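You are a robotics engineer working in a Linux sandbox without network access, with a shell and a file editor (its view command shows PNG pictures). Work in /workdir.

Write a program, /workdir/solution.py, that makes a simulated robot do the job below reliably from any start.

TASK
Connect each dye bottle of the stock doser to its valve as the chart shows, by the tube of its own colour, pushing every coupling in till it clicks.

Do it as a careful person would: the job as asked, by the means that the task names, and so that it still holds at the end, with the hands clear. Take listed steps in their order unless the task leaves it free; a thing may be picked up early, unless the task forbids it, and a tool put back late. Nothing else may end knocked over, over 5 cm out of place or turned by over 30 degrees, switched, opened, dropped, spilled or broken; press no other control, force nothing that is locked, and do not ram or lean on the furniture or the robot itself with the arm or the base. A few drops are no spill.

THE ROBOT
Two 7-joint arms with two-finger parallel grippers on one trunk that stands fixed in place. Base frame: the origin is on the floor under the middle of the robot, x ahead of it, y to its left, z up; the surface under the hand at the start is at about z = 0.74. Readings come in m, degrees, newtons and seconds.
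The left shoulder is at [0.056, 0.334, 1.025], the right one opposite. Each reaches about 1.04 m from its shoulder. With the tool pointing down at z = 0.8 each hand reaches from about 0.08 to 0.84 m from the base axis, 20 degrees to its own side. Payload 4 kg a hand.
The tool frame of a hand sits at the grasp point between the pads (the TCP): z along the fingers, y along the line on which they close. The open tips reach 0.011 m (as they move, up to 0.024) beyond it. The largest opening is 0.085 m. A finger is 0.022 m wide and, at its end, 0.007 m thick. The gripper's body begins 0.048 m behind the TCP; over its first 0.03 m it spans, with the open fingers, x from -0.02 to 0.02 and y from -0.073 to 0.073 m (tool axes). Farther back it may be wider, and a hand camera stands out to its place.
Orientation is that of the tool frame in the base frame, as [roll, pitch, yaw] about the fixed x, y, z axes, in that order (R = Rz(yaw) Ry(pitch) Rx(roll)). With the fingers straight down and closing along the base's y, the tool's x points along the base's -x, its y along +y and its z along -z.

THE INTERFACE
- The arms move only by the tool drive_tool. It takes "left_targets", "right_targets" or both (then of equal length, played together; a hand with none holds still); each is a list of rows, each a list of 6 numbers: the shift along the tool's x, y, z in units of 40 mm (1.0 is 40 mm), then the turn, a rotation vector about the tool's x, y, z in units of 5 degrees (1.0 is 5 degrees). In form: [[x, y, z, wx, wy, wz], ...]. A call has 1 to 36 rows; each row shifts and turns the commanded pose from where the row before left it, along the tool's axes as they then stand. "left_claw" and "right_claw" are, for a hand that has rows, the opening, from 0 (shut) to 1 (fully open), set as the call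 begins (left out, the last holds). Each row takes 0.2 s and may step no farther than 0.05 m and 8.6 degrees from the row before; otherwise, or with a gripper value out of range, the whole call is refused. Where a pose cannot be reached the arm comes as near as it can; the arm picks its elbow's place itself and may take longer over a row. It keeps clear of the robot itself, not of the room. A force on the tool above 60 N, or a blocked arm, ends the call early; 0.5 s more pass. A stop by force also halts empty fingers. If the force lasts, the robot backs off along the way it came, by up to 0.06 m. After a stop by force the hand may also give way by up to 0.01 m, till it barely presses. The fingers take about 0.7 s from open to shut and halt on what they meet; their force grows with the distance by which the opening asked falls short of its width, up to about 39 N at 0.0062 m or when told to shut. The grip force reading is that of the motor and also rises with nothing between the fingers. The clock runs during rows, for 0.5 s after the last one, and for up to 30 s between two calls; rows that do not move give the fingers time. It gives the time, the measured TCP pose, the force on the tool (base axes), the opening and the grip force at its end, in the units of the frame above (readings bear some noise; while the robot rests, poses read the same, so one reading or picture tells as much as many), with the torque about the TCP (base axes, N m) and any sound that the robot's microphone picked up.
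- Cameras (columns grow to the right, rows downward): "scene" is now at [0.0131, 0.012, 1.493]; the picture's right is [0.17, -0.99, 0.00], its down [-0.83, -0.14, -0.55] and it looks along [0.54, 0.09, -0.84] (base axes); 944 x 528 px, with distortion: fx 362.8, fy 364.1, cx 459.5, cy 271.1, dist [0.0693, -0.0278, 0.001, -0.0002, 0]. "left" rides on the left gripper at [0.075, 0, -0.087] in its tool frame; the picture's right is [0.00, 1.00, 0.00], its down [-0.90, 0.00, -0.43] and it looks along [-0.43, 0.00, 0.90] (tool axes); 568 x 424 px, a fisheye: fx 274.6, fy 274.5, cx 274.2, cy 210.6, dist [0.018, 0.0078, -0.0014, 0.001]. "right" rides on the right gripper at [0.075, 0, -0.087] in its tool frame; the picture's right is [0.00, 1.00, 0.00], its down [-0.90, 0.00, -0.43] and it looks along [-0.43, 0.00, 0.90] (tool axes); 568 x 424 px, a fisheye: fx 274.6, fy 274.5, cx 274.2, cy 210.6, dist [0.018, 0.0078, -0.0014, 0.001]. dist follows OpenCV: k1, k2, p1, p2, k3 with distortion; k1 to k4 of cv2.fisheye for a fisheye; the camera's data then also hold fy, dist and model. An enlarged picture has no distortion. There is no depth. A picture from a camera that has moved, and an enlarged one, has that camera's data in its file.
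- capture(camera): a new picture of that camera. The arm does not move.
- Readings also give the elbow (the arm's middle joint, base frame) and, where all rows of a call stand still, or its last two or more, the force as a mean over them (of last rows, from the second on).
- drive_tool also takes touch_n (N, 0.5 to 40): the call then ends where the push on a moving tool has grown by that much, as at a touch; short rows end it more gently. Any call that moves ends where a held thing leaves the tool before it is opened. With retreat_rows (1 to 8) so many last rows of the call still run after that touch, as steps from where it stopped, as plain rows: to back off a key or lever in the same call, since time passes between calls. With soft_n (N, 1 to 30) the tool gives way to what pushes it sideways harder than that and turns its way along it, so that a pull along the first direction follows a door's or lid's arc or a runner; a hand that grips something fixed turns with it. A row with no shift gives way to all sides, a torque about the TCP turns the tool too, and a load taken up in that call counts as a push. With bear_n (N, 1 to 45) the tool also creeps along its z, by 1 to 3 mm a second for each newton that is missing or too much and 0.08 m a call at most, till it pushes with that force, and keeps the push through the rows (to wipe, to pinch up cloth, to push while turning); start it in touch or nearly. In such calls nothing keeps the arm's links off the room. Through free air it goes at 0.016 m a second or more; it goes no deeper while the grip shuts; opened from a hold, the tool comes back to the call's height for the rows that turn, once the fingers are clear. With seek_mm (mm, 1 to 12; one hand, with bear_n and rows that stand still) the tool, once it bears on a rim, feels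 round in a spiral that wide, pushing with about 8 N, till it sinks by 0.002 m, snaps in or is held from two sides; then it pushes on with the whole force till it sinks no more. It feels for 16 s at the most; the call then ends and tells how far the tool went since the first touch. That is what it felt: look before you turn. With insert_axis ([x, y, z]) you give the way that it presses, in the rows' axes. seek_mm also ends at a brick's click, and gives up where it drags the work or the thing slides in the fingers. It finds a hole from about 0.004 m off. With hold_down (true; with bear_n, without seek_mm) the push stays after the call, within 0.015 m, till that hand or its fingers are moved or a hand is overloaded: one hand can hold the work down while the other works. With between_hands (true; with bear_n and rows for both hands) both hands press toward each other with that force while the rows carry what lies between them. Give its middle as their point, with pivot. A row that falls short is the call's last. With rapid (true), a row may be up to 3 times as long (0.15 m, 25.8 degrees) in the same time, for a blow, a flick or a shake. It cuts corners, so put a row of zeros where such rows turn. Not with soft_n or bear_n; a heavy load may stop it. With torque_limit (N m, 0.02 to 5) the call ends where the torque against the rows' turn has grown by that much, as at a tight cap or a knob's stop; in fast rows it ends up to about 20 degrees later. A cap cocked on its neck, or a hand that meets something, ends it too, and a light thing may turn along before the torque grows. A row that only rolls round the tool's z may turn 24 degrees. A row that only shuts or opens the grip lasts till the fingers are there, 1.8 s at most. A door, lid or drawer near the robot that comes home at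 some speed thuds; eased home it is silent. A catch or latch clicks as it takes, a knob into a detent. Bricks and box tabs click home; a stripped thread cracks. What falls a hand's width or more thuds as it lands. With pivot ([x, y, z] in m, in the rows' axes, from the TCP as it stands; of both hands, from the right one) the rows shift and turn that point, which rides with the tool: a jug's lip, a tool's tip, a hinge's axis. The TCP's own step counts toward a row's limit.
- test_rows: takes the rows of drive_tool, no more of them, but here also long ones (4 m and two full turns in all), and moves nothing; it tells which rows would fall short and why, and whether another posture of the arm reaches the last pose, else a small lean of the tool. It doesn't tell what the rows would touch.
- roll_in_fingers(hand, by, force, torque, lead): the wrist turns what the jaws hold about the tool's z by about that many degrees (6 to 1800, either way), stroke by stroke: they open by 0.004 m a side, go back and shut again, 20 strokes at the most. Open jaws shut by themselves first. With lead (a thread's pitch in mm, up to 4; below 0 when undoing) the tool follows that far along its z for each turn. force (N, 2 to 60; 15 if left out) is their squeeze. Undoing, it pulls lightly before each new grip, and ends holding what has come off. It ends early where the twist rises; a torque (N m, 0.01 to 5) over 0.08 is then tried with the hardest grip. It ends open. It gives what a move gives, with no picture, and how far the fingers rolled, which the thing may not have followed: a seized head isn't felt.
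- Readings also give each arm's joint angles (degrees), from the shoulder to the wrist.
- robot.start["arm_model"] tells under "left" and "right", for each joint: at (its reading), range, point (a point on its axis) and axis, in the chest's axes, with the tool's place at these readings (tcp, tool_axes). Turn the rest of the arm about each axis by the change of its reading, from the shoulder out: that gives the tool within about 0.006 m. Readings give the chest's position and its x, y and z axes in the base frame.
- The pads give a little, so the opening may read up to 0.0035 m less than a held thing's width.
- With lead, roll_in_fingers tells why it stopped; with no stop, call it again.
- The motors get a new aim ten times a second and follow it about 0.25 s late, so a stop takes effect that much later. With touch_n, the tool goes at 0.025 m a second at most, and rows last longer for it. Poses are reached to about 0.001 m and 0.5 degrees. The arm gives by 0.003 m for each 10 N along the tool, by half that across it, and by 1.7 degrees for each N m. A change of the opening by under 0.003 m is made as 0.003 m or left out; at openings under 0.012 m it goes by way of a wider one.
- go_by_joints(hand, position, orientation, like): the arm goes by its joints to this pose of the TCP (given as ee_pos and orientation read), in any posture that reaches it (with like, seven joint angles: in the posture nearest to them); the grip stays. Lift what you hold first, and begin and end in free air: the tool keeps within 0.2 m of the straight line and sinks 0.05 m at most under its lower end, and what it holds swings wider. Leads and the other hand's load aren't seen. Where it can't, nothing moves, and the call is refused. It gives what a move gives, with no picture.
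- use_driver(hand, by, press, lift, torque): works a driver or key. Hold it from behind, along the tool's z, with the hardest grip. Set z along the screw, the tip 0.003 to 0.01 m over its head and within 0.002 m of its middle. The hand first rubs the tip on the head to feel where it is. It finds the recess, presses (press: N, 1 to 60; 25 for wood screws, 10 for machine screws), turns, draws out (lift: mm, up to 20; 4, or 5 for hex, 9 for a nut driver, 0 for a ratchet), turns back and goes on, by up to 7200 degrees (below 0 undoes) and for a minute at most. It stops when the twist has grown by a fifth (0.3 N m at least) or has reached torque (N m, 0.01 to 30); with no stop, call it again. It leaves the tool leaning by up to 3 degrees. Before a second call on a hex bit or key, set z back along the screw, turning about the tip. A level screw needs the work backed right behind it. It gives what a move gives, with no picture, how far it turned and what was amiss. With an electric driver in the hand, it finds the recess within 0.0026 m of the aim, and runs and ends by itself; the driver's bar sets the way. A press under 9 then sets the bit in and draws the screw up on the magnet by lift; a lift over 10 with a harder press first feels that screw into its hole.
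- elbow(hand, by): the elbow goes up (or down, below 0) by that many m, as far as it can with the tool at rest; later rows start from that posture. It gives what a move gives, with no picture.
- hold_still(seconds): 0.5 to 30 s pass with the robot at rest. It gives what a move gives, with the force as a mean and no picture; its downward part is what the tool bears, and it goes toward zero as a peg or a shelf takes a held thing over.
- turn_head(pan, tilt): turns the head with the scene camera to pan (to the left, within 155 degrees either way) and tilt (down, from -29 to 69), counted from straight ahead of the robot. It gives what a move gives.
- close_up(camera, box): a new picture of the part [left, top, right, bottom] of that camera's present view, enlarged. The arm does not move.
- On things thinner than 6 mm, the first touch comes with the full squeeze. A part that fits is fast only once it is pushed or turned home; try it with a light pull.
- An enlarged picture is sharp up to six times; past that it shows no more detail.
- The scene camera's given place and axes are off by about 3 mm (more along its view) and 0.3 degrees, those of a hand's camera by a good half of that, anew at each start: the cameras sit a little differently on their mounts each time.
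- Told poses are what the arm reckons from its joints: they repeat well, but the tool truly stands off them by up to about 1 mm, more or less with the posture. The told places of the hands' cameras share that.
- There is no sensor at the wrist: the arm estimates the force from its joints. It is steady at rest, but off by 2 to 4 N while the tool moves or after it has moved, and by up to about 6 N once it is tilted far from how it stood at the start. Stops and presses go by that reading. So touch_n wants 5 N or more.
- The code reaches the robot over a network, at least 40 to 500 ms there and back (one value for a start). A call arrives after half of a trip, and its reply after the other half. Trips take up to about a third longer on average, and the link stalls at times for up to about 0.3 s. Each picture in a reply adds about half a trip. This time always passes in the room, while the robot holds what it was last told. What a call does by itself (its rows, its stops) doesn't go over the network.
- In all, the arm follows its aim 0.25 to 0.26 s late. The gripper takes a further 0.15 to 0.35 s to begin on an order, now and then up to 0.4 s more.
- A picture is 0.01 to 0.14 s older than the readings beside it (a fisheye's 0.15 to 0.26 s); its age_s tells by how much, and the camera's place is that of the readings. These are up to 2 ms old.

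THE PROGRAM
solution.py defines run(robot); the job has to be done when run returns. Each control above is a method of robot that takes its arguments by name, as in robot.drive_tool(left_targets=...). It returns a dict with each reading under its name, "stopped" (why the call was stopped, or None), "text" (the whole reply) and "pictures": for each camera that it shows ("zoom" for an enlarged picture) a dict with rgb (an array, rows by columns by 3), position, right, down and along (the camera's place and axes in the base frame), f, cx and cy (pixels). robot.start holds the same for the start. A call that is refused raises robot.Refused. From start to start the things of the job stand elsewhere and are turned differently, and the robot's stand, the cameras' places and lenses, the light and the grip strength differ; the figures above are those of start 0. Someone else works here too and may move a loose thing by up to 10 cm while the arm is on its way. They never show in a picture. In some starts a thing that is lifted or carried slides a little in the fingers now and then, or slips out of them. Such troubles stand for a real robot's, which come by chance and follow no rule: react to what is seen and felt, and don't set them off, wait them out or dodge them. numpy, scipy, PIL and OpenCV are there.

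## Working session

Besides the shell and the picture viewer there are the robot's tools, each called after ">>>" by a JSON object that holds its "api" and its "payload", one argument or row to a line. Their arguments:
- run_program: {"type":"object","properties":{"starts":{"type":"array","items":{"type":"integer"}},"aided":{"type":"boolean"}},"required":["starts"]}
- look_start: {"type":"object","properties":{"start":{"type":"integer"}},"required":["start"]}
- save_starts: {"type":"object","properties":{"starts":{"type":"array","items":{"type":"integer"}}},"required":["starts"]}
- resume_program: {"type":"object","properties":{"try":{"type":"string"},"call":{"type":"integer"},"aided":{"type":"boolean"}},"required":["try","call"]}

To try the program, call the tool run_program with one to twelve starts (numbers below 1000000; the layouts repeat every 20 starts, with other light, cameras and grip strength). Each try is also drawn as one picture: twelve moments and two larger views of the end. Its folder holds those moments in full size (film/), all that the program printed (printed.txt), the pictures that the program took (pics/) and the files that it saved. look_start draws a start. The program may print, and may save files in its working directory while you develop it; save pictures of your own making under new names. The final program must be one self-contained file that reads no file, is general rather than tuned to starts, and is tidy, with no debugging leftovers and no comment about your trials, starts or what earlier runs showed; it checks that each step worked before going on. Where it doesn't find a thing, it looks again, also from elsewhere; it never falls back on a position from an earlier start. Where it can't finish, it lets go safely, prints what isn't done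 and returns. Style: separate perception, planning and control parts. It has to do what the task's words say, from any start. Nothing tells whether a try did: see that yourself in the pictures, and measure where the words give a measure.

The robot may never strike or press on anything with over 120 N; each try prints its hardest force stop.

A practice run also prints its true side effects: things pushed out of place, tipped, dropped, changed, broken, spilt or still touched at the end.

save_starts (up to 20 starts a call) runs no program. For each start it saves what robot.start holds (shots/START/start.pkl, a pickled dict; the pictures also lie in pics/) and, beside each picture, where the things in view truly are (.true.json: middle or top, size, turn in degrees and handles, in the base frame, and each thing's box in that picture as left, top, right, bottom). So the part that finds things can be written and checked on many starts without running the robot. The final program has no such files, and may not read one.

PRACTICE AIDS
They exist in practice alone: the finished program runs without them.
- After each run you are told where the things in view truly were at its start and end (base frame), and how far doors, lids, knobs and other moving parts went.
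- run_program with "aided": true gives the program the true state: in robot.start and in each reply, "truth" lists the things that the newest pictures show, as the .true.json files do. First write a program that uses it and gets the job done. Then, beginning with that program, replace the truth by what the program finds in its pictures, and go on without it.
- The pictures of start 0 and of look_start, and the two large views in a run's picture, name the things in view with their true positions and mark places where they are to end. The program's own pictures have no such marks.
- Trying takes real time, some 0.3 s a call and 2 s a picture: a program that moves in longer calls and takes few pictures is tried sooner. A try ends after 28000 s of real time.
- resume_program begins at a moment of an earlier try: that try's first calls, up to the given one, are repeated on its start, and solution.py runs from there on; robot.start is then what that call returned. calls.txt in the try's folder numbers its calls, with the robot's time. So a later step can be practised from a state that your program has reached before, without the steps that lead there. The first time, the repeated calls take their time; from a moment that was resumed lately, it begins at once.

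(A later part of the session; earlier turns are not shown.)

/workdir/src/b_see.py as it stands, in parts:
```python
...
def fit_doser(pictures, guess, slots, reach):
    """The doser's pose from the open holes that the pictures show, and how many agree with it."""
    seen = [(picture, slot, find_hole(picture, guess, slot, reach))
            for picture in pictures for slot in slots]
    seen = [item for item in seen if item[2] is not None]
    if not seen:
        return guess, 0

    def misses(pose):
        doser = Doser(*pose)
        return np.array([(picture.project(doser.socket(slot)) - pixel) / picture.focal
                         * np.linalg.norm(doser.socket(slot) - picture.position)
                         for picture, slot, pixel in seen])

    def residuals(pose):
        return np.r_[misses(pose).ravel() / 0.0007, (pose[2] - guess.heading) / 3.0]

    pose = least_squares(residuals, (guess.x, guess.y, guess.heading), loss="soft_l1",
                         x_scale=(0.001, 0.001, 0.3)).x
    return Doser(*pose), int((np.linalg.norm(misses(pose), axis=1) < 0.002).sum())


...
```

```bash
cd /workdir; cat src/e_plan.py
```

```text
# ----------------------------------------------------------------------------------------------
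# Planning
# ----------------------------------------------------------------------------------------------

HOVER_Z = TABLE_Z + 0.125
CARRY_Z = TABLE_Z + 0.095
DRAG_Z = TABLE_Z + 0.045
APPROACH = 0.04
VIEW_GAP = 0.028
AIM_GAP = 0.010
ENTERED_GAP = -0.012
SEATED_GAP = BODY_FRONT - PIN_TIP
MOST_SETBACKS = 12
PARKED_JOINTS = [-62.0, 30.0, -70.0, 98.0, 28.0, 76.0, 125.0]
USUAL_HOLD = Hold(np.array([0.0, 0.0, FINGER_TIP - 0.0055]), 12.0)
REAR_HOLD = USUAL_HOLD.corrected(0.004, 0.0)

FINGERS = np.concatenate([grid([-x, 0.0, x], span(-y, y, 0.012), [z]) for x, y, z in (
    (0.011, 0.021, 0.024), (0.011, 0.027, 0.017), (0.011, 0.030, 0.0), (0.016, 0.042, -0.024),
    (0.020, 0.050, -0.044), (0.020, 0.062, -0.060), (0.020, 0.070, -0.076))])
WRIST = np.concatenate([0.045 * unit(np.arange(0.0, 360.0, 30.0)) + z * UP
                        for z in (-0.076, -0.11, -0.15, -0.2, -0.25)])
CAMERA = np.r_[grid([0.055, 0.10], [-0.02, 0.0, 0.02], [-0.068, -0.115]),
               grid([0.08], [-0.048, 0.0, 0.048], [-0.15, -0.19])]
GRIPPER = np.concatenate([FINGERS, WRIST, CAMERA])


def parking(hand):
    """Where a hand waits, out of the head camera's view of the work."""
    return Pose(np.array([0.40, 0.48 * SIDES[hand], 1.02]), 45.0 * SIDES[hand])


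def lookout(hand, doser):
    """Where a hand's camera looks over its own side of the table."""
    return Pose(doser.world((0.04 + 0.14 * SIDES[hand], 0.16, 0.23)), doser.heading)


class Reach:
    """Where an arm gets to with its elbow still bent; a stretched arm may get stuck."""
    MARGIN = 0.016

    def __init__(self, start, hand):
        model = start["arm_model"][hand]
        joints = np.array(model["point"])
        shoulder, elbow, wrist = joints[[1, 3, 5]]
        self.shoulder = start["chest position"] + shoulder @ np.array(start["chest axes"])
        self.length = np.linalg.norm(elbow - shoulder) + np.linalg.norm(wrist - elbow)
        self.hand_length = np.linalg.norm(model["tcp"] - wrist)

    def allows(self, poses):
        return all(np.linalg.norm(pose.backed_off(self.hand_length).position - self.shoulder)
                   < self.length - self.MARGIN for pose in poses)


def sweep(poses, step, turn):
    """Evenly spaced poses that lead from the first pose through all the others."""
    path = []
    for start, end in zip(poses, poses[1:]):
        shift, swing = end.position - start.position, end.angles - start.angles
        count = int(max(np.linalg.norm(shift) / step, np.linalg.norm(swing) / turn)) + 1
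        path += [Pose(start.position + shift * share, *(start.angles + swing * share))
                 for share in np.arange(1, count + 1) / count]
    return path


def clear_of(doser, plugged, poses, margin=0.005):
    """Whether the gripper keeps off the doser and the plugged couplings along these poses."""
    local = doser.local(np.concatenate([pose.world(GRIPPER)
                                        for pose in poses[:1] + sweep(poses, 0.01, 6.0)]))
    return not any(((local + margin > low) & (local - margin < high)).all(1).any()
                   for low, high in (*DOSER_BOXES, *map(plug_box, plugged)))


def view_poses(doser, reach, piece, heading):
    """Sets of three poses from which a hand's camera sees a piece from different sides."""
    for back, lean in ((0.0, 0.0), (0.025, 8.0), (0.05, 15.0)):
        for height in HOVER_Z + span(0.0, 0.06, 0.02):
            poses = [Pose(piece.at(ahead - back, aside), heading, lean).raised_to(height)
                     for ahead, aside in ((0.0, 0.06), (0.07, 0.0), (0.0, -0.06))]
            if reach.allows(poses) and clear_of(doser, (), poses):
                yield poses
                break


def holding_poses(doser, plugged, slot):
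    """Poses in which the other hand's shut fingers stand on the doser, well beside a socket."""
    side = np.sign(slot)
    for apart, lean in grid((0.17, 0.19, 0.21, 0.23), (15.0, 25.0)):
        place = slot - side * apart
        top = next(high[2] for low, high in DOSER_BOXES if low[0] <= place <= high[0])
        pose = Pose(doser.world((place, -0.02, top)), doser.heading, lean, side * lean)
        if clear_of(doser, plugged, [pose.backed_off(FINGER_TIP + 0.02)]):
            yield pose.backed_off(FINGER_TIP)


def opening_pose(doser, pose):
    """Where a hand that draws back from a pose first has room to open wide."""
    poses = pose.backed_off(0.015), pose.backed_off(APPROACH)
    return next((lifted for lifted in poses if clear_of(
        doser, (), [lifted.moved(aside * pose.axes[:, 1]) for aside in (-0.035, 0.035)], 0.0)),
        poses[-1].raised_to(max(poses[-1].position[2], HOVER_Z)))


@dataclass(frozen=True)
class Handle:
    """A round piece that the fingers can shut on, with the leans to try and what it costs."""
    piece: Piece
    radius: float
    leans: tuple
    cost: float


@dataclass(frozen=True)
class Grasp:
    """Where and how wide the fingers go down on a handle."""
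    handle: Handle
    pose: Pose
    opening: float
    cost: float

    def path(self, height):
        ready = self.pose.backed_off(APPROACH)
        return [ready.raised_to(max(height, ready.position[2])), ready, self.pose]


def hold_at(pose, piece):
    """How a piece sits in a hand that has shut on it at this pose."""
    return Hold(pose.local(piece.centre) * (1, 0, 1), pose.lean + piece.dip)


def pluggable(hold, slack=0.0):
    """Whether a coupling held so can be pushed home before the hand meets the doser."""
    return (-0.003 - slack < -hold.offset[0] < 0.007 + slack and 5 - 1500 * slack < hold.lean < 35
            and hold.offset[2] < FINGER_TIP - 0.0024 + slack)


def tube_handles(pieces):
    return [Handle(piece, TUBE_RADIUS, (0.0,), 0.6) for piece in pieces]


def coupling_handles(coupling, close):
    """The body, the pin, and the tube just behind the coupling."""
    behind = coupling.part(-0.045)
    return ([Handle(coupling.part(along), BODY_RADIUS, (12.0, 7.0, 0.0), 40 * abs(along))
             for along in (0.0, -0.003, -0.006, 0.002, 0.008, -0.011)]
            + [Handle(coupling.part(along), PIN_RADIUS, (0.0,), 0.0) for along in (0.031, 0.036)]
            + tube_handles(piece for piece in close.pieces_like(behind, 0.01)
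                           if piece.centre[2] < behind.centre[2] + 0.01))


def finger_room(pose, side, radius, beads):
    """How far beside a handle one finger best goes down, and what that costs; None if nowhere."""
    rooms = np.array([0.005, 0.0035, 0.0025, 0.0015])
    reach = np.array([(PAD_HALF_WIDTH, PAD_THICKNESS, FINGER_TIP),
                      (PAD_HALF_WIDTH, BACKING_THICKNESS, FINGER_TIP - BACKING_SETBACK)])
    corners = reach + (radius + rooms)[:, None, None] * (0, 1, 0)
    drops = -pose.axes[2] * (np.sign(-pose.axes[2, 0]), side, 1)
    lowest = pose.position[2] - (corners @ drops).max(1) - TABLE_Z
    if lowest.max() < 0.0004:
        return None
    local = pose.local(beads) * (1, side, 1)
    local = np.r_[local[local[:, 1] > 0], np.ones((3, 3))]
    beyond = np.c_[np.abs(local[:, 0]), local[:, 1:]] - corners[:, :, None]
    apart = np.linalg.norm(np.maximum(beyond, 0), axis=-1) + np.minimum(beyond.max(-1), 0)
    clearance = np.partition(apart.min(1), 2)[:, 2] - TUBE_RADIUS
    costs = (0.4 * ramp(clearance, 0.003, 0.0) + 4 * ramp(clearance, 0.0, -0.005)
             + 0.5 * ramp(rooms, 0.005, 0.001) ** 2 + np.where(lowest < 0.0004, np.inf, 0))
    return rooms[np.argmin(costs)], costs.min()


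def grasps_on(handle, heading, beads, coupling):
    """The ways to take a handle; those that serve to plug its coupling in cost less."""
    piece, grasps = handle.piece, []
    heading += wrap(piece.heading - heading)
    for lean, roll, depth in grid(handle.leans, (0, -12, 12, -22, 22),
                                  (0.0068, 0.0055, 0.004, 0.003, 0.002, 0.001)):
        pose = Pose(piece.centre, heading, lean - piece.dip, roll).backed_off(FINGER_TIP - depth)
        fingers = [finger_room(pose, side, handle.radius, beads) for side in (1, -1)]
        if None in fingers:
            continue
        (left, left_cost), (right, right_cost) = fingers
        plugs = handle.radius == BODY_RADIUS and pluggable(hold_at(pose, coupling))
        cost = (handle.cost + left_cost + right_cost + abs(roll) / 30 + 1.5 * (not plugs)
                + 0.7 * ramp(depth, 0.0056, 0.001) ** 2 + 0.01 * abs(lean - handle.leans[0]))
        grasps.append(Grasp(handle, pose.moved((left - right) / 2 * pose.axes[:, 1]),
                            max(2 * handle.radius + left + right, 0.012), cost))
    return grasps


def ranked_grasps(close, handles, heading, failed, coupling=None):
    """All grasps on the handles, best first; those near the `failed` places fall behind."""
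    grasps = []
    for handle in handles:
        centre, own = handle.piece.centre, None if handle.radius == TUBE_RADIUS else coupling
        again = sum(level_distance(centre, place) < 0.012 for place in failed)
        grasps += grasps_on(replace(handle, cost=handle.cost + 2 * again), heading,
                            close.beads(handle.piece, own), coupling)
    return sorted(grasps, key=lambda grasp: grasp.cost)


def socket_pose(doser, slot, hold, gap):
    """The hand's pose that holds the pin's tip this far before a socket."""
    return hold.pose_for(doser.socket(slot, PIN_TIP + gap), doser.heading)


def gap_at(doser, pose, hold):
    """How far before the doser's face a hand holds the pin's tip; below 0 inside a socket."""
    return doser.local(pose.world(hold.offset))[1] - PIN_TIP


def carry_path(doser, plugged, start, end):
    """A path over the table between two low poses that keeps off the doser, or None."""
    low = level_distance(start.position, end.position) < 0.07 and end.position[2] < DRAG_Z
    height = DRAG_Z if low else CARRY_Z
    lifted, above = start.raised_to(max(height, start.position[2])), end.raised_to(height)
    for out in (0.0, 0.04, 0.08):
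        via = [lifted.moved(out * doser.axes[1]), above.moved(out * doser.axes[1])] if out else []
        if clear_of(doser, plugged, [lifted, *via, above, end]):
            return [lifted, *via, above, end]
    return None


def hop(start, end):
    """A path that steps over any tube before a socket, which a level one would push along."""
    return [start.moved(0.03 * UP), end.moved(0.03 * UP), end]


@dataclass(frozen=True)
class Step:
    """A coupling to plug into a slot, or, with no slot, a piece to lay down near a goal.

    `slack` is the length of tube from the piece to the `anchor`, an end that is to stay put.
    `haul` is a point that the piece is first lifted to.
    """
    piece: Piece
    goal: np.ndarray
    key: tuple
    anchor: Coupling
    slack: float = TUBE_LENGTH
    slot: float = None
    haul: np.ndarray = None


def hand_choices(step, scene, misses):
    """Ways to begin a step, best first: a hand, its heading, and whether it goes on to the slot.

    While its other end lies loose, a coupling is rather passed on to the other hand than turned
    the long way round, which would unroll the tube's bend and sweep that end off the table.
    """
    toward, choices = (step.piece.centre + step.goal)[1], []
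    for hand, side in SIDES.items():
        for heading in wrap(step.piece.heading) + np.array([-360.0, 0.0, 360.0]):
            if not -120 < side * heading < 310:
                continue
            cost = (abs(heading) + 150 * (side * toward < 0) + 400 * misses[step.key, hand]
                    + 1000 * (abs(heading) > 190 and step.anchor in scene.loose))
            choices.append((cost + 500, hand, heading, False))
            if step.slot:
                choices.append((cost, hand, heading, True))
    return [choice[1:] for choice in sorted(choices)]


def open_piece(scene, doser, table, end, along):
    """A piece of an end's tube that the fingers get at, about so far from the end; and how far."""
    view, trace = scene.view, scene.traces[end]
    points, ways = trace[2:-2], trace[:-4] - trace[4:]
    lengths = 0.005 * np.arange(2, len(trace) - 2)
    taken = view.tubes(()) & (view.blurred(view.dyes[end.colour], 0.001) < 0.2)
    for coupling in scene.loose:
        taken |= coupling.covers(view.points, 0.0)
    room = view.read(view.room(taken), points)
    costs = (np.abs(lengths - along) + 0.2 * ramp(room, 0.018, 0.004)
             + ramp(doser.local(points)[:, 1], 0.08, 0.04)
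             + ramp(table.depth(points), -0.025, -0.07))
    best = np.argmin(costs)
    askew = wrap(2 * (heading_of(ways[best]) - doser.heading)) / 2
    return Piece(end.colour, points[best], doser.heading + askew), lengths[best]


def open_table(doser, end, along):
    """A free part of the table to take a piece to, so that an end so far behind it follows."""
    places = doser.world([(VALVE_SLOTS[-1] - 0.06, 0.2, 0.0), (BOTTLE_SLOTS[1], 0.22, 0.0)])
    return min(places, key=lambda place: abs(level_distance(place, end) - along - 0.14))


def draw_step(scene, doser, table, end, key, setbacks):
    """Draw an end that can't be taken into the open, by its tube."""
    piece, along = open_piece(scene, doser, table, end, 0.04 + 0.02 * setbacks[key])
    partner = scene.partner(end)
    goal = (open_table(doser, end.centre, along) if partner in scene.plugged.values() else
            piece.centre + 0.1 * unit(heading_of(doser.world((0.0, 0.19, 0.0)) - piece.centre)))
    return Step(piece, goal, key, partner, TUBE_LENGTH - along)


def fetch_step(scene, doser, table, end, key, setbacks):
    """Fetch a tube's far end into the open, by what shows of the tube from this end.

    An end that hangs over the table's edge is hauled up, as high as the tube allows.
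    """
    trace = scene.traces[end]
    piece, along = open_piece(scene, doser, table, end,
                              0.005 * len(trace) - 0.06 - 0.015 * setbacks[key])
    step = Step(piece, open_table(doser, trace[-1], TUBE_LENGTH - along), key, end, along + 0.03)
    if end in scene.loose or table.depth(trace[-1]) > -0.04:
        return step
    haul = doser.local(end.centre)[0], 0.08, 0.95 * level_distance(piece.centre, end.centre)
    return replace(step, goal=doser.world((VALVE_SLOTS[-1] - 0.1, 0.07, 0.0)),
                   haul=doser.world(haul))


def first_slot(scene, doser, end, free):
    """The nearer socket for an end; but the valve, if the way there would shove the other end.

    A tube that is pulled by its bend pushes its other end on, and the table ends near the bottles.
    """
    slot = min(free, key=lambda slot: level_distance(doser.socket(slot), end.centre))
    bend = scene.traces[end][:50][-1]
    pull = level_distance(bend, doser.socket(slot, BODY_FRONT)) - level_distance(bend, end.centre)
    return min(free) if pull > 0.02 else slot


def next_steps(scene, doser, table, links, setbacks):
    """What can be done next, best first; a step falls behind by its setbacks, and is then dropped.

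    Short links come first, so that later tubes pass round them.  An end that has to wait is first
    moved away from the sockets.
    """
    steps = []
    for turn, colour in enumerate(sorted(links, key=lambda key: links[key][0] - links[key][1])):
        free = [slot for slot in links[colour] if slot not in scene.plugged]
        loose = sorted((end for end in scene.loose if end.colour == colour),
                       key=lambda end: doser.local(end.centre)[1])
        for index, end in enumerate(loose):
            key, rank, partner = (colour, len(free), index), 4 * turn + index, scene.partner(end)
            left, out, _ = doser.local(end.centre)
            if steps and out < 0.08 and abs(left) < 0.27:
                goal = doser.world((left, 0.15, 0.0))
                steps.append((3.5, Step(end, goal, (*key, "clear"), partner)))
            slot = first_slot(scene, doser, end, free)
            steps.append((rank, Step(end, doser.socket(slot), (*key, "plug"), partner, slot=slot)))
            if len(scene.traces[end]) > 8:
                step = draw_step(scene, doser, table, end, (*key, "draw"), setbacks)
                steps.append((rank + 2.6, step))
        for end in scene.ends(colour):
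            lost = scene.partner(end) is None
            if len(scene.traces[end]) > 8 and (lost or loose and end not in loose):
                step = fetch_step(scene, doser, table, end, (colour, "fetch"), setbacks)
                steps.append((4 * turn + (1.0 if lost or step.haul is not None else 5.0), step))
    steps.sort(key=lambda item: item[0] + setbacks[item[1].key])
    return [step for _, step in steps if setbacks[step.key] < MOST_SETBACKS]


def resting_places(step, scene, doser, table, near, headings):
    """Places where a step's piece can be laid down with room for the fingers, best first."""
    view, piece = scene.view, step.piece
    taken = view.tubes(scene.loose) | ~view.valid
    for point in scene.traces.get(piece, np.zeros((0, 3)))[:24]:
        taken &= level_distance(view.points, point) > 0.005
    for other in scene.loose:
        if other is not piece:
            taken |= other.covers(view.points, 0.0) | (
                level_distance(view.points, other.at(0.033)) < 0.007)
    room = view.room(taken)
    spots = doser.world(grid(span(-0.4, 0.34, 0.006), span(0.07, 0.45, 0.006), [BODY_RADIUS]))
    inside = table.depth(spots)
    spots, inside = spots[inside > 0], inside[inside > 0]
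    places = []
    for heading in headings:
        def room_at(*alongs):
            return np.min([view.read(room, spots + along * unit(heading)) for along in alongs], 0)

        costs = (level_distance(spots, near) + 0.03 * ramp(inside, 0.03, 0.0)
                 + 0.5 * np.maximum((near - spots) @ unit(heading), 0)
                 + 0.1 * ramp(doser.local(spots)[:, 1], 0.11, 0.07)
                 + 0.06 * ramp(room_at(-0.008, 0.008), 0.036, 0.022)
                 + 0.3 * ramp(room_at(-0.008, 0.008), 0.024, 0.008)
                 + 0.03 * ramp(room_at(-0.03, 0.025, 0.04), 0.015, 0.003))
        if step.anchor:
            costs += 10 * np.maximum(
                level_distance(spots, step.anchor.centre) - 0.85 * step.slack, 0)
        places += [(cost, Piece(piece.colour, spot, heading)) for cost, spot in zip(costs, spots)]
    return [place for _, place in sorted(places, key=lambda item: item[0])]
```

```bash
cd /workdir; cp -r src dev/src_030; sed -i 's/np.linalg.norm(misses(pose), axis=1) < 0.002)/np.linalg.norm(misses(pose), axis=1) < 0.003)/' src/b_see.py; diff -r src dev/src_030; dev/build.sh final; awk 'length>100' solution.py; python -m pyflakes solution.py; tail -15 solution.py; cat dev/seat.py
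```

```text
diff -r src/b_see.py dev/src_030/b_see.py
219c219
<     return Doser(*pose), int((np.linalg.norm(misses(pose), axis=1) < 0.003).sum())
---
>     return Doser(*pose), int((np.linalg.norm(misses(pose), axis=1) < 0.002).sum())
1900 solution.py
            self.setbacks[slot] += 0.5
        arms.go(helper, arms.pose(helper).backed_off(0.1))
        arms.park(helper)
        self.let_go(hand)
        self.withdraw(hand)


def run(robot):
    job = Job(robot)
    try:
        job.run()
    except job.troubles as trouble:
        print(f"Stopped: {trouble}.")
    missing = job.missing()
    print(f"Not done: {', '.join(missing)}." if missing else "All four tubes are connected.")
import sys,re,numpy as np
S={'red':(.21,-.1615),'yellow':(.158,-.0655),'blue':(.106,-.2095),'black':(.054,-.1135)}
txt=sys.stdin.read()
for line in txt.strip().split('\n'):
    name,rest=line.split(':',1)
    P=[(c,np.array([float(x),float(y),float(z)])) for c,x,y,z in re.findall(r'(red|yellow|blue|black) coupling middle \[([-\d.]+), ([-\d.]+), ([-\d.]+)\]',rest)]
    pts=[];sl=[]
    for c in S:
        q=sorted([p for k,p in P if k==c],key=lambda p:-p[1]); pts+=q; sl+=list(S[c])
    pts=np.array(pts);sl=np.array(sl);ok=np.abs(pts[:,2]-.773)<.002
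    for _ in range(2):
        A=np.c_[sl,np.ones(8)];co=np.linalg.lstsq(A[ok],pts[ok,:2],rcond=None)[0];left=co[0]/np.linalg.norm(co[0]);out=np.array([-left[1],left[0]])
        r=pts[:,:2]-A@co;o=r@out;o-=np.median(o[ok]);ok&=np.abs(o)<.003
    print(name,'scale %.3f'%np.linalg.norm(co[0]),'out',np.round(o*1e3).astype(int),'side',np.round(r@left*1e3).astype(int),'OK' if ok.all() else 'FAIL')
python3.13: No module named pyflakes
```

>>> {"api": "run_program", "payload": {
  "starts": [112,113,114,115,116,117,118,119,120,121,122,123],
  "aided": false
}}

```text
start 112: the program ran to its end; ended at 744 s after 357 calls; force stops 0; side effects: none; picture: runs/031_start112/film.png
truly, at the start (base frame, m): red dosing tube middle [0.367, 0.072, 0.743]; red coupling middle [0.355, 0.23, 0.748], turned 59.0 degrees; red coupling middle [0.389, 0.228, 0.748], turned 24.0 degrees; yellow dosing tube middle [0.434, 0.038, 0.743]; yellow coupling middle [0.476, -0.104, 0.748], turned -173.0 degrees; yellow coupling middle [0.429, -0.13, 0.749], turned -77.0 degrees; blue dosing tube middle [0.473, 0.062, 0.745]; blue coupling middle [0.455, 0.219, 0.748], turned -108.0 degrees; blue coupling middle [0.49, 0.221, 0.748], turned 155.0 degrees; black dosing tube middle [0.527, 0.06, 0.743]; black coupling middle [0.541, -0.098, 0.748], turned -54.0 degrees; black coupling middle [0.507, -0.097, 0.748], turned -121.0 degrees; stock doser middle [0.69, -0.011, 0.812], turned -97.0 degrees
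truly, at the end (base frame, m): red dosing tube middle [0.513, 0.024, 0.796]; red coupling middle [0.654, 0.205, 0.773], turned -100.0 degrees; red coupling middle [0.609, -0.163, 0.773], turned -104.0 degrees; yellow dosing tube middle [0.515, 0.026, 0.765]; yellow coupling middle [0.62, -0.067, 0.773], turned -89.0 degrees; yellow coupling middle [0.647, 0.154, 0.773], turned -89.0 degrees; blue dosing tube middle [0.512, -0.031, 0.769]; blue coupling middle [0.603, -0.21, 0.773], turned 83.0 degrees; blue coupling middle [0.641, 0.102, 0.773], turned -90.0 degrees; black dosing tube middle [0.51, -0.026, 0.77]; black coupling middle [0.614, -0.115, 0.773], turned -42.0 degrees; black coupling middle [0.635, 0.05, 0.773], turned 75.0 degrees
All four tubes are connected.

start 113: the program ran to its end; ended at 715 s after 356 calls; force stops 0; side effects: none; picture: runs/031_start113/film.png
truly, at the start (base frame, m): red dosing tube middle [0.332, -0.029, 0.743]; red coupling middle [0.31, 0.127, 0.748], turned 55.0 degrees; red coupling middle [0.341, 0.129, 0.748], turned 11.0 degrees; yellow dosing tube middle [0.363, -0.041, 0.745]; yellow coupling middle [0.374, -0.201, 0.748], turned -176.0 degrees; yellow coupling middle [0.338, -0.195, 0.748], turned 179.0 degrees; blue dosing tube middle [0.424, -0.038, 0.743]; blue coupling middle [0.404, 0.119, 0.748], turned 135.0 degrees; blue coupling middle [0.44, 0.121, 0.748], turned 113.0 degrees; black dosing tube middle [0.519, -0.059, 0.743]; black coupling middle [0.488, -0.214, 0.748], turned -65.0 degrees; black coupling middle [0.456, -0.204, 0.748], turned -143.0 degrees; stock doser middle [0.637, -0.087, 0.812], turned -101.0 degrees
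truly, at the end (base frame, m): red dosing tube middle [0.463, -0.031, 0.759]; red coupling middle [0.614, 0.131, 0.773], turned -105.0 degrees; red coupling middle [0.545, -0.234, 0.773], turned -102.0 degrees; yellow dosing tube middle [0.47, -0.047, 0.758]; yellow coupling middle [0.563, -0.139, 0.773], turned -96.0 degrees; yellow coupling middle [0.605, 0.079, 0.773], turned -73.0 degrees; blue dosing tube middle [0.461, -0.081, 0.764]; blue coupling middle [0.536, -0.281, 0.773], turned 78.0 degrees; blue coupling middle [0.594, 0.029, 0.773], turned 76.0 degrees; black dosing tube middle [0.447, -0.085, 0.753]; black coupling middle [0.554, -0.187, 0.773], turned -100.0 degrees; black coupling middle [0.585, -0.023, 0.773], turned 76.0 degrees
All four tubes are connected.

start 114: the program ran to its end; ended at 1128 s after 515 calls; force stops 0; side effects: sd red tube a on the floor; sd red tube b on the floor; picture: runs/031_start114/film.png
truly, at the start (base frame, m): red dosing tube middle [0.269, -0.03, 0.748]; red coupling middle [0.246, 0.125, 0.748], turned 27.0 degrees; red coupling middle [0.28, 0.126, 0.749], turned 13.0 degrees; yellow dosing tube middle [0.235, -0.015, 0.742]; yellow coupling middle [0.314, -0.152, 0.748], turned 22.0 degrees; yellow coupling middle [0.282, -0.166, 0.748], turned 22.0 degrees; blue dosing tube middle [0.373, 0.013, 0.743]; blue coupling middle [0.356, 0.171, 0.748], turned 128.0 degrees; blue coupling middle [0.39, 0.171, 0.748], turned 64.0 degrees; black dosing tube middle [0.462, -0.004, 0.743]; black coupling middle [0.438, -0.161, 0.748], turned -65.0 degrees; black coupling middle [0.405, -0.153, 0.748], turned -137.0 degrees; stock doser middle [0.598, -0.078, 0.812], turned -85.0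 degrees
truly, at the end (base frame, m): yellow dosing tube middle [0.431, -0.04, 0.771]; yellow coupling middle [0.541, -0.149, 0.773], turned 95.0 degrees; yellow coupling middle [0.52, 0.073, 0.773], turned 94.0 degrees; blue dosing tube middle [0.432, -0.145, 0.761]; blue coupling middle [0.554, -0.292, 0.773], turned 99.0 degrees; blue coupling middle [0.524, 0.021, 0.773], turned 94.0 degrees; black dosing tube middle [0.437, -0.076, 0.753]; black coupling middle [0.545, -0.197, 0.773], turned -57.0 degrees; black coupling middle [0.53, -0.031, 0.773], turned -77.0 degrees
Not done: the red tube at its bottle, the red tube at its valve.

start 115: the program ran to its end; ended at 1218 s after 524 calls; force stops 0; side effects: none; picture: runs/031_start115/film.png
truly, at the start (base frame, m): red dosing tube middle [0.379, -0.05, 0.743]; red coupling middle [0.365, 0.12, 0.748], turned -146.0 degrees; red coupling middle [0.441, 0.089, 0.748], turned 159.0 degrees; yellow dosing tube middle [0.387, -0.057, 0.746]; yellow coupling middle [0.447, -0.206, 0.748], turned 179.0 degrees; yellow coupling middle [0.405, -0.214, 0.748], turned 168.0 degrees; blue dosing tube middle [0.551, -0.031, 0.745]; blue coupling middle [0.618, 0.103, 0.748], turned -125.0 degrees; blue coupling middle [0.591, 0.125, 0.749], turned 24.0 degrees; black dosing tube middle [0.518, -0.019, 0.743]; black coupling middle [0.535, -0.177, 0.748], turned -65.0 degrees; black coupling middle [0.501, -0.177, 0.748], turned -132.0 degrees; stock doser middle [0.719, -0.098, 0.812], turned -86.0 degrees
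truly, at the end (base frame, m): red dosing tube middle [0.565, -0.102, 0.768]; red coupling middle [0.667, -0.263, 0.773], turned -86.0 degrees; red coupling middle [0.643, 0.107, 0.773], turned -86.0 degrees; yellow dosing tube middle [0.548, -0.104, 0.768]; yellow coupling middle [0.661, -0.167, 0.773], turned -80.0 degrees; yellow coupling middle [0.646, 0.055, 0.773], turned 93.0 degrees; blue dosing tube middle [0.558, -0.145, 0.774]; blue coupling middle [0.649, 0.003, 0.773], turned 93.0 degrees; blue coupling middle [0.67, -0.311, 0.773], turned 92.0 degrees; black dosing tube middle [0.535, -0.123, 0.761]; black coupling middle [0.664, -0.215, 0.773], turned -82.0 degrees; black coupling middle [0.653, -0.049, 0.773], turned 91.0 degrees
All four tubes are connected.

start 116: the program ran to its end; ended at 815 s after 380 calls; force stops 0; side effects: none; picture: runs/031_start116/film.png
truly, at the start (base frame, m): red dosing tube middle [0.371, -0.1, 0.743]; red coupling middle [0.346, 0.057, 0.748], turned 79.0 degrees; red coupling middle [0.38, 0.058, 0.748], turned 75.0 degrees; yellow dosing tube middle [0.423, -0.1, 0.743]; yellow coupling middle [0.458, -0.254, 0.748], turned -7.0 degrees; yellow coupling middle [0.425, -0.259, 0.748], turned -71.0 degrees; blue dosing tube middle [0.473, -0.087, 0.743]; blue coupling middle [0.456, 0.071, 0.748], turned 125.0 degrees; blue coupling middle [0.49, 0.071, 0.748], turned 91.0 degrees; black dosing tube middle [0.502, -0.093, 0.744]; black coupling middle [0.545, -0.249, 0.749], turned -131.0 degrees; black coupling middle [0.522, -0.245, 0.748], turned 104.0 degrees; stock doser middle [0.703, -0.172, 0.812], turned -81.0 degrees
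truly, at the end (base frame, m): red dosing tube middle [0.518, -0.176, 0.761]; red coupling middle [0.609, 0.026, 0.773], turned -112.0 degrees; red coupling middle [0.665, -0.34, 0.773], turned 100.0 degrees; yellow dosing tube middle [0.516, -0.148, 0.757]; yellow coupling middle [0.65, -0.246, 0.773], turned 85.0 degrees; yellow coupling middle [0.616, -0.025, 0.773], turned 98.0 degrees; blue dosing tube middle [0.541, -0.242, 0.757]; blue coupling middle [0.672, -0.388, 0.773], turned -71.0 degrees; blue coupling middle [0.624, -0.077, 0.773], turned -78.0 degrees; black dosing tube middle [0.511, -0.224, 0.753]; black coupling middle [0.657, -0.293, 0.773], turned 41.0 degrees; black coupling middle [0.632, -0.128, 0.773], turned 94.0 degrees
All four tubes are connected.

start 117: the program ran to its end; ended at 880 s after 401 calls; force stops 0; side effects: none; picture: runs/031_start117/film.png
truly, at the start (base frame, m): red dosing tube middle [0.382, 0.012, 0.743]; red coupling middle [0.368, 0.168, 0.748], turned 18.0 degrees; red coupling middle [0.4, 0.171, 0.748], turned 86.0 degrees; yellow dosing tube middle [0.296, -0.055, 0.727]; yellow coupling middle [0.439, 0.008, 0.748], turned -129.0 degrees; yellow coupling middle [0.454, -0.063, 0.752], turned -109.0 degrees; blue dosing tube middle [0.474, 0.013, 0.743]; blue coupling middle [0.456, 0.171, 0.749], turned 76.0 degrees; blue coupling middle [0.49, 0.171, 0.748], turned 62.0 degrees; black dosing tube middle [0.534, 0.005, 0.743]; black coupling middle [0.538, -0.154, 0.748], turned -56.0 degrees; black coupling middle [0.504, -0.151, 0.748], turned -126.0 degrees; stock doser middle [0.697, -0.092, 0.812], turned -88.0 degrees
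truly, at the end (base frame, m): red dosing tube middle [0.52, -0.081, 0.76]; red coupling middle [0.626, 0.115, 0.773], turned -88.0 degrees; red coupling middle [0.64, -0.255, 0.773], turned -88.0 degrees; yellow dosing tube middle [0.493, -0.068, 0.756]; yellow coupling middle [0.627, 0.063, 0.773], turned 91.0 degrees; yellow coupling middle [0.637, -0.16, 0.773], turned 86.0 degrees; blue dosing tube middle [0.527, -0.132, 0.762]; blue coupling middle [0.642, -0.303, 0.773], turned -48.0 degrees; blue coupling middle [0.63, 0.011, 0.773], turned 77.0 degrees; black dosing tube middle [0.501, -0.119, 0.757]; black coupling middle [0.639, -0.208, 0.773], turned 86.0 degrees; black coupling middle [0.632, -0.041, 0.773], turned 79.0 degrees
All four tubes are connected.

start 118: the program ran to its end; ended at 754 s after 409 calls; force stops 0; side effects: none; picture: runs/031_start118/film.png
truly, at the start (base frame, m): red dosing tube middle [0.359, -0.116, 0.743]; red coupling middle [0.348, 0.043, 0.748], turned 71.0 degrees; red coupling middle [0.382, 0.041, 0.748], turned 64.0 degrees; yellow dosing tube middle [0.473, -0.06, 0.746]; yellow coupling middle [0.443, -0.215, 0.748], turned 24.0 degrees; yellow coupling middle [0.411, -0.206, 0.748], turned 10.0 degrees; blue dosing tube middle [0.471, -0.038, 0.744]; blue coupling middle [0.445, 0.108, 0.748], turned 2.0 degrees; blue coupling middle [0.481, 0.128, 0.748], turned -114.0 degrees; black dosing tube middle [0.57, -0.041, 0.745]; black coupling middle [0.574, -0.2, 0.75], turned 106.0 degrees; black coupling middle [0.53, -0.191, 0.749], turned -6.0 degrees
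truly, at the end (base frame, m): red dosing tube middle [0.527, -0.149, 0.764]; red coupling middle [0.596, 0.06, 0.773], turned -81.0 degrees; red coupling middle [0.689, -0.299, 0.773], turned 104.0 degrees; yellow dosing tube middle [0.526, -0.125, 0.758]; yellow coupling middle [0.665, -0.206, 0.773], turned -73.0 degrees; yellow coupling middle [0.609, 0.01, 0.773], turned -71.0 degrees; blue dosing tube middle [0.533, -0.219, 0.765]; blue coupling middle [0.702, -0.345, 0.773], turned 105.0 degrees; blue coupling middle [0.622, -0.04, 0.773], turned -75.0 degrees; black dosing tube middle [0.521, -0.198, 0.756]; black coupling middle [0.677, -0.252, 0.773], turned -80.0 degrees; black coupling middle [0.635, -0.091, 0.773], turned 109.0 degrees
All four tubes are connected.

start 119: the program ran to its end; ended at 1067 s after 474 calls; force stops 0; side effects: none; picture: runs/031_start119/film.png
truly, at the start (base frame, m): red dosing tube middle [0.419, -0.006, 0.745]; red coupling middle [0.431, 0.151, 0.748], turned -94.0 degrees; red coupling middle [0.452, 0.149, 0.748], turned -111.0 degrees; yellow dosing tube middle [0.438, -0.008, 0.744]; yellow coupling middle [0.481, -0.16, 0.748], turned -165.0 degrees; yellow coupling middle [0.464, -0.164, 0.748], turned 51.0 degrees; blue dosing tube middle [0.526, 0.015, 0.744]; blue coupling middle [0.506, 0.171, 0.748], turned 98.0 degrees; blue coupling middle [0.541, 0.175, 0.748], turned -123.0 degrees; black dosing tube middle [0.564, -0.002, 0.744]; black coupling middle [0.586, -0.163, 0.749], turned -50.0 degrees; black coupling middle [0.56, -0.156, 0.748], turned 129.0 degrees; stock doser middle [0.752, -0.039, 0.812], turned -94.0 degrees
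truly, at the end (base frame, m): red dosing tube middle [0.578, -0.009, 0.765]; red coupling middle [0.704, 0.174, 0.773], turned 91.0 degrees; red coupling middle [0.677, -0.195, 0.773], turned -95.0 degrees; yellow dosing tube middle [0.594, -0.005, 0.765]; yellow coupling middle [0.685, -0.1, 0.773], turned -90.0 degrees; yellow coupling middle [0.701, 0.122, 0.773], turned 86.0 degrees; blue dosing tube middle [0.584, -0.07, 0.76]; blue coupling middle [0.674, -0.243, 0.773], turned 84.0 degrees; blue coupling middle [0.697, 0.071, 0.773], turned 83.0 degrees; black dosing tube middle [0.554, -0.046, 0.753]; black coupling middle [0.681, -0.148, 0.773], turned -58.0 degrees; black coupling middle [0.693, 0.019, 0.773], turned 27.0 degrees
All four tubes are connected.

start 120: the program ran to its end; ended at 716 s after 344 calls; force stops 0; side effects: none; picture: runs/031_start120/film.png
truly, at the start (base frame, m): red dosing tube middle [0.332, 0.047, 0.743]; red coupling middle [0.301, 0.202, 0.748], turned 80.0 degrees; red coupling middle [0.335, 0.205, 0.748], turned 77.0 degrees; yellow dosing tube middle [0.409, 0.043, 0.744]; yellow coupling middle [0.414, -0.118, 0.748], turned 45.0 degrees; yellow coupling middle [0.365, -0.109, 0.748], turned -22.0 degrees; blue dosing tube middle [0.418, 0.063, 0.746]; blue coupling middle [0.382, 0.219, 0.748], turned -25.0 degrees; blue coupling middle [0.44, 0.222, 0.748], turned -29.0 degrees; black dosing tube middle [0.483, 0.082, 0.743]; black coupling middle [0.485, -0.078, 0.748], turned -17.0 degrees; black coupling middle [0.451, -0.072, 0.748], turned -136.0 degrees; stock doser middle [0.666, -0.003, 0.812], turned -96.0 degrees
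truly, at the end (base frame, m): red dosing tube middle [0.485, 0.034, 0.76]; red coupling middle [0.627, 0.212, 0.773], turned -110.0 degrees; red coupling middle [0.585, -0.156, 0.773], turned -97.0 degrees; yellow dosing tube middle [0.494, 0.036, 0.758]; yellow coupling middle [0.596, -0.061, 0.773], turned -12.0 degrees; yellow coupling middle [0.621, 0.16, 0.773], turned 79.0 degrees; blue dosing tube middle [0.5, -0.03, 0.756]; blue coupling middle [0.579, -0.204, 0.773], turned 85.0 degrees; blue coupling middle [0.615, 0.109, 0.773], turned 79.0 degrees; black dosing tube middle [0.475, 0.002, 0.754]; black coupling middle [0.591, -0.109, 0.773], turned -91.0 degrees; black coupling middle [0.61, 0.057, 0.773], turned 63.0 degrees
All four tubes are connected.

start 121: the program ran to its end; ended at 1291 s after 568 calls; force stops 0; side effects: none; picture: runs/031_start121/film.png
truly, at the start (base frame, m): red dosing tube middle [0.294, 0.117, 0.746]; red coupling middle [0.265, 0.274, 0.748], turned -128.0 degrees; red coupling middle [0.3, 0.276, 0.748], turned -134.0 degrees; yellow dosing tube middle [0.281, 0.122, 0.743]; yellow coupling middle [0.371, 0.009, 0.748], turned 13.0 degrees; yellow coupling middle [0.327, -0.043, 0.748], turned -141.0 degrees; blue dosing tube middle [0.528, 0.113, 0.743]; blue coupling middle [0.467, 0.259, 0.748], turned -175.0 degrees; blue coupling middle [0.5, 0.269, 0.748], turned -173.0 degrees; black dosing tube middle [0.411, 0.093, 0.743]; black coupling middle [0.413, -0.066, 0.748], turned -43.0 degrees; black coupling middle [0.38, -0.063, 0.748], turned 176.0 degrees; stock doser middle [0.62, 0.011, 0.812], turned -84.0 degrees
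truly, at the end (base frame, m): red dosing tube middle [0.448, 0.019, 0.764]; red coupling middle [0.577, -0.156, 0.773], turned -17.0 degrees; red coupling middle [0.534, 0.213, 0.773], turned -85.0 degrees; yellow dosing tube middle [0.453, 0.031, 0.756]; yellow coupling middle [0.566, -0.061, 0.773], turned -82.0 degrees; yellow coupling middle [0.541, 0.161, 0.773], turned 83.0 degrees; blue dosing tube middle [0.488, -0.016, 0.768]; blue coupling middle [0.547, 0.109, 0.773], turned 93.0 degrees; blue coupling middle [0.582, -0.204, 0.773], turned -86.0 degrees; black dosing tube middle [0.456, -0.016, 0.755]; black coupling middle [0.571, -0.108, 0.773], turned 94.0 degrees; black coupling middle [0.553, 0.057, 0.773], turned 94.0 degrees
All four tubes are connected.

start 122: the program ran to its end; ended at 780 s after 379 calls; force stops 0; side effects: none; picture: runs/031_start122/film.png
truly, at the start (base frame, m): red dosing tube middle [0.324, -0.084, 0.745]; red coupling middle [0.325, 0.072, 0.748], turned -72.0 degrees; red coupling middle [0.346, 0.073, 0.748], turned 146.0 degrees; yellow dosing tube middle [0.299, -0.106, 0.744]; yellow coupling middle [0.401, -0.227, 0.748], turned 42.0 degrees; yellow coupling middle [0.353, -0.259, 0.748], turned 44.0 degrees; blue dosing tube middle [0.421, -0.089, 0.744]; blue coupling middle [0.407, 0.072, 0.748], turned -84.0 degrees; blue coupling middle [0.445, 0.064, 0.748], turned 171.0 degrees; black dosing tube middle [0.42, -0.102, 0.746]; black coupling middle [0.497, -0.239, 0.748], turned -170.0 degrees; black coupling middle [0.453, -0.26, 0.748], turned -176.0 degrees; stock doser middle [0.643, -0.193, 0.812], turned -77.0 degrees
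truly, at the end (base frame, m): red dosing tube middle [0.469, -0.206, 0.775]; red coupling middle [0.617, -0.364, 0.773], turned 100.0 degrees; red coupling middle [0.535, -0.002, 0.773], turned 103.0 degrees; yellow dosing tube middle [0.466, -0.208, 0.757]; yellow coupling middle [0.595, -0.27, 0.773], turned -70.0 degrees; yellow coupling middle [0.547, -0.053, 0.773], turned -75.0 degrees; blue dosing tube middle [0.484, -0.275, 0.758]; blue coupling middle [0.627, -0.411, 0.773], turned 102.0 degrees; blue coupling middle [0.558, -0.104, 0.773], turned 102.0 degrees; black dosing tube middle [0.443, -0.275, 0.752]; black coupling middle [0.57, -0.155, 0.773], turned -76.0 degrees; black coupling middle [0.606, -0.317, 0.773], turned -70.0 degrees; stock doser middle [0.643, -0.193, 0.812], turned -77.0 degrees
All four tubes are connected.

start 123: the program ran to its end; ended at 911 s after 443 calls; force stops 0; side effects: none; picture: runs/031_start123/film.png
truly, at the start (base frame, m): red dosing tube middle [0.433, 0.063, 0.743]; red coupling middle [0.416, 0.221, 0.748], turned 67.0 degrees; red coupling middle [0.45, 0.221, 0.748], turned 60.0 degrees; yellow dosing tube middle [0.525, 0.064, 0.745]; yellow coupling middle [0.5, -0.09, 0.748], turned 163.0 degrees; yellow coupling middle [0.47, -0.088, 0.748], turned 130.0 degrees; blue dosing tube middle [0.513, 0.072, 0.745]; blue coupling middle [0.493, 0.226, 0.748], turned 2.0 degrees; blue coupling middle [0.512, 0.231, 0.748], turned -7.0 degrees; black dosing tube middle [0.562, 0.085, 0.744]; black coupling middle [0.585, -0.072, 0.748], turned -107.0 degrees; black coupling middle [0.554, -0.074, 0.748], turned 126.0 degrees; stock doser middle [0.753, -0.055, 0.812],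 turned -95.0 degrees
truly, at the end (base frame, m): red dosing tube middle [0.606, -0.016, 0.774]; red coupling middle [0.715, 0.16, 0.773], turned 77.0 degrees; red coupling middle [0.676, -0.209, 0.773], turned 83.0 degrees; yellow dosing tube middle [0.565, -0.017, 0.758]; yellow coupling middle [0.686, -0.114, 0.773], turned -71.0 degrees; yellow coupling middle [0.71, 0.108, 0.773], turned 85.0 degrees; blue dosing tube middle [0.577, -0.104, 0.775]; blue coupling middle [0.672, -0.257, 0.773], turned -97.0 degrees; blue coupling middle [0.705, 0.056, 0.773], turned -96.0 degrees; black dosing tube middle [0.544, -0.052, 0.752]; black coupling middle [0.699, 0.005, 0.773], turned 83.0 degrees; black coupling middle [0.682, -0.161, 0.773], turned 81.0 degrees
All four tubes are connected.
```

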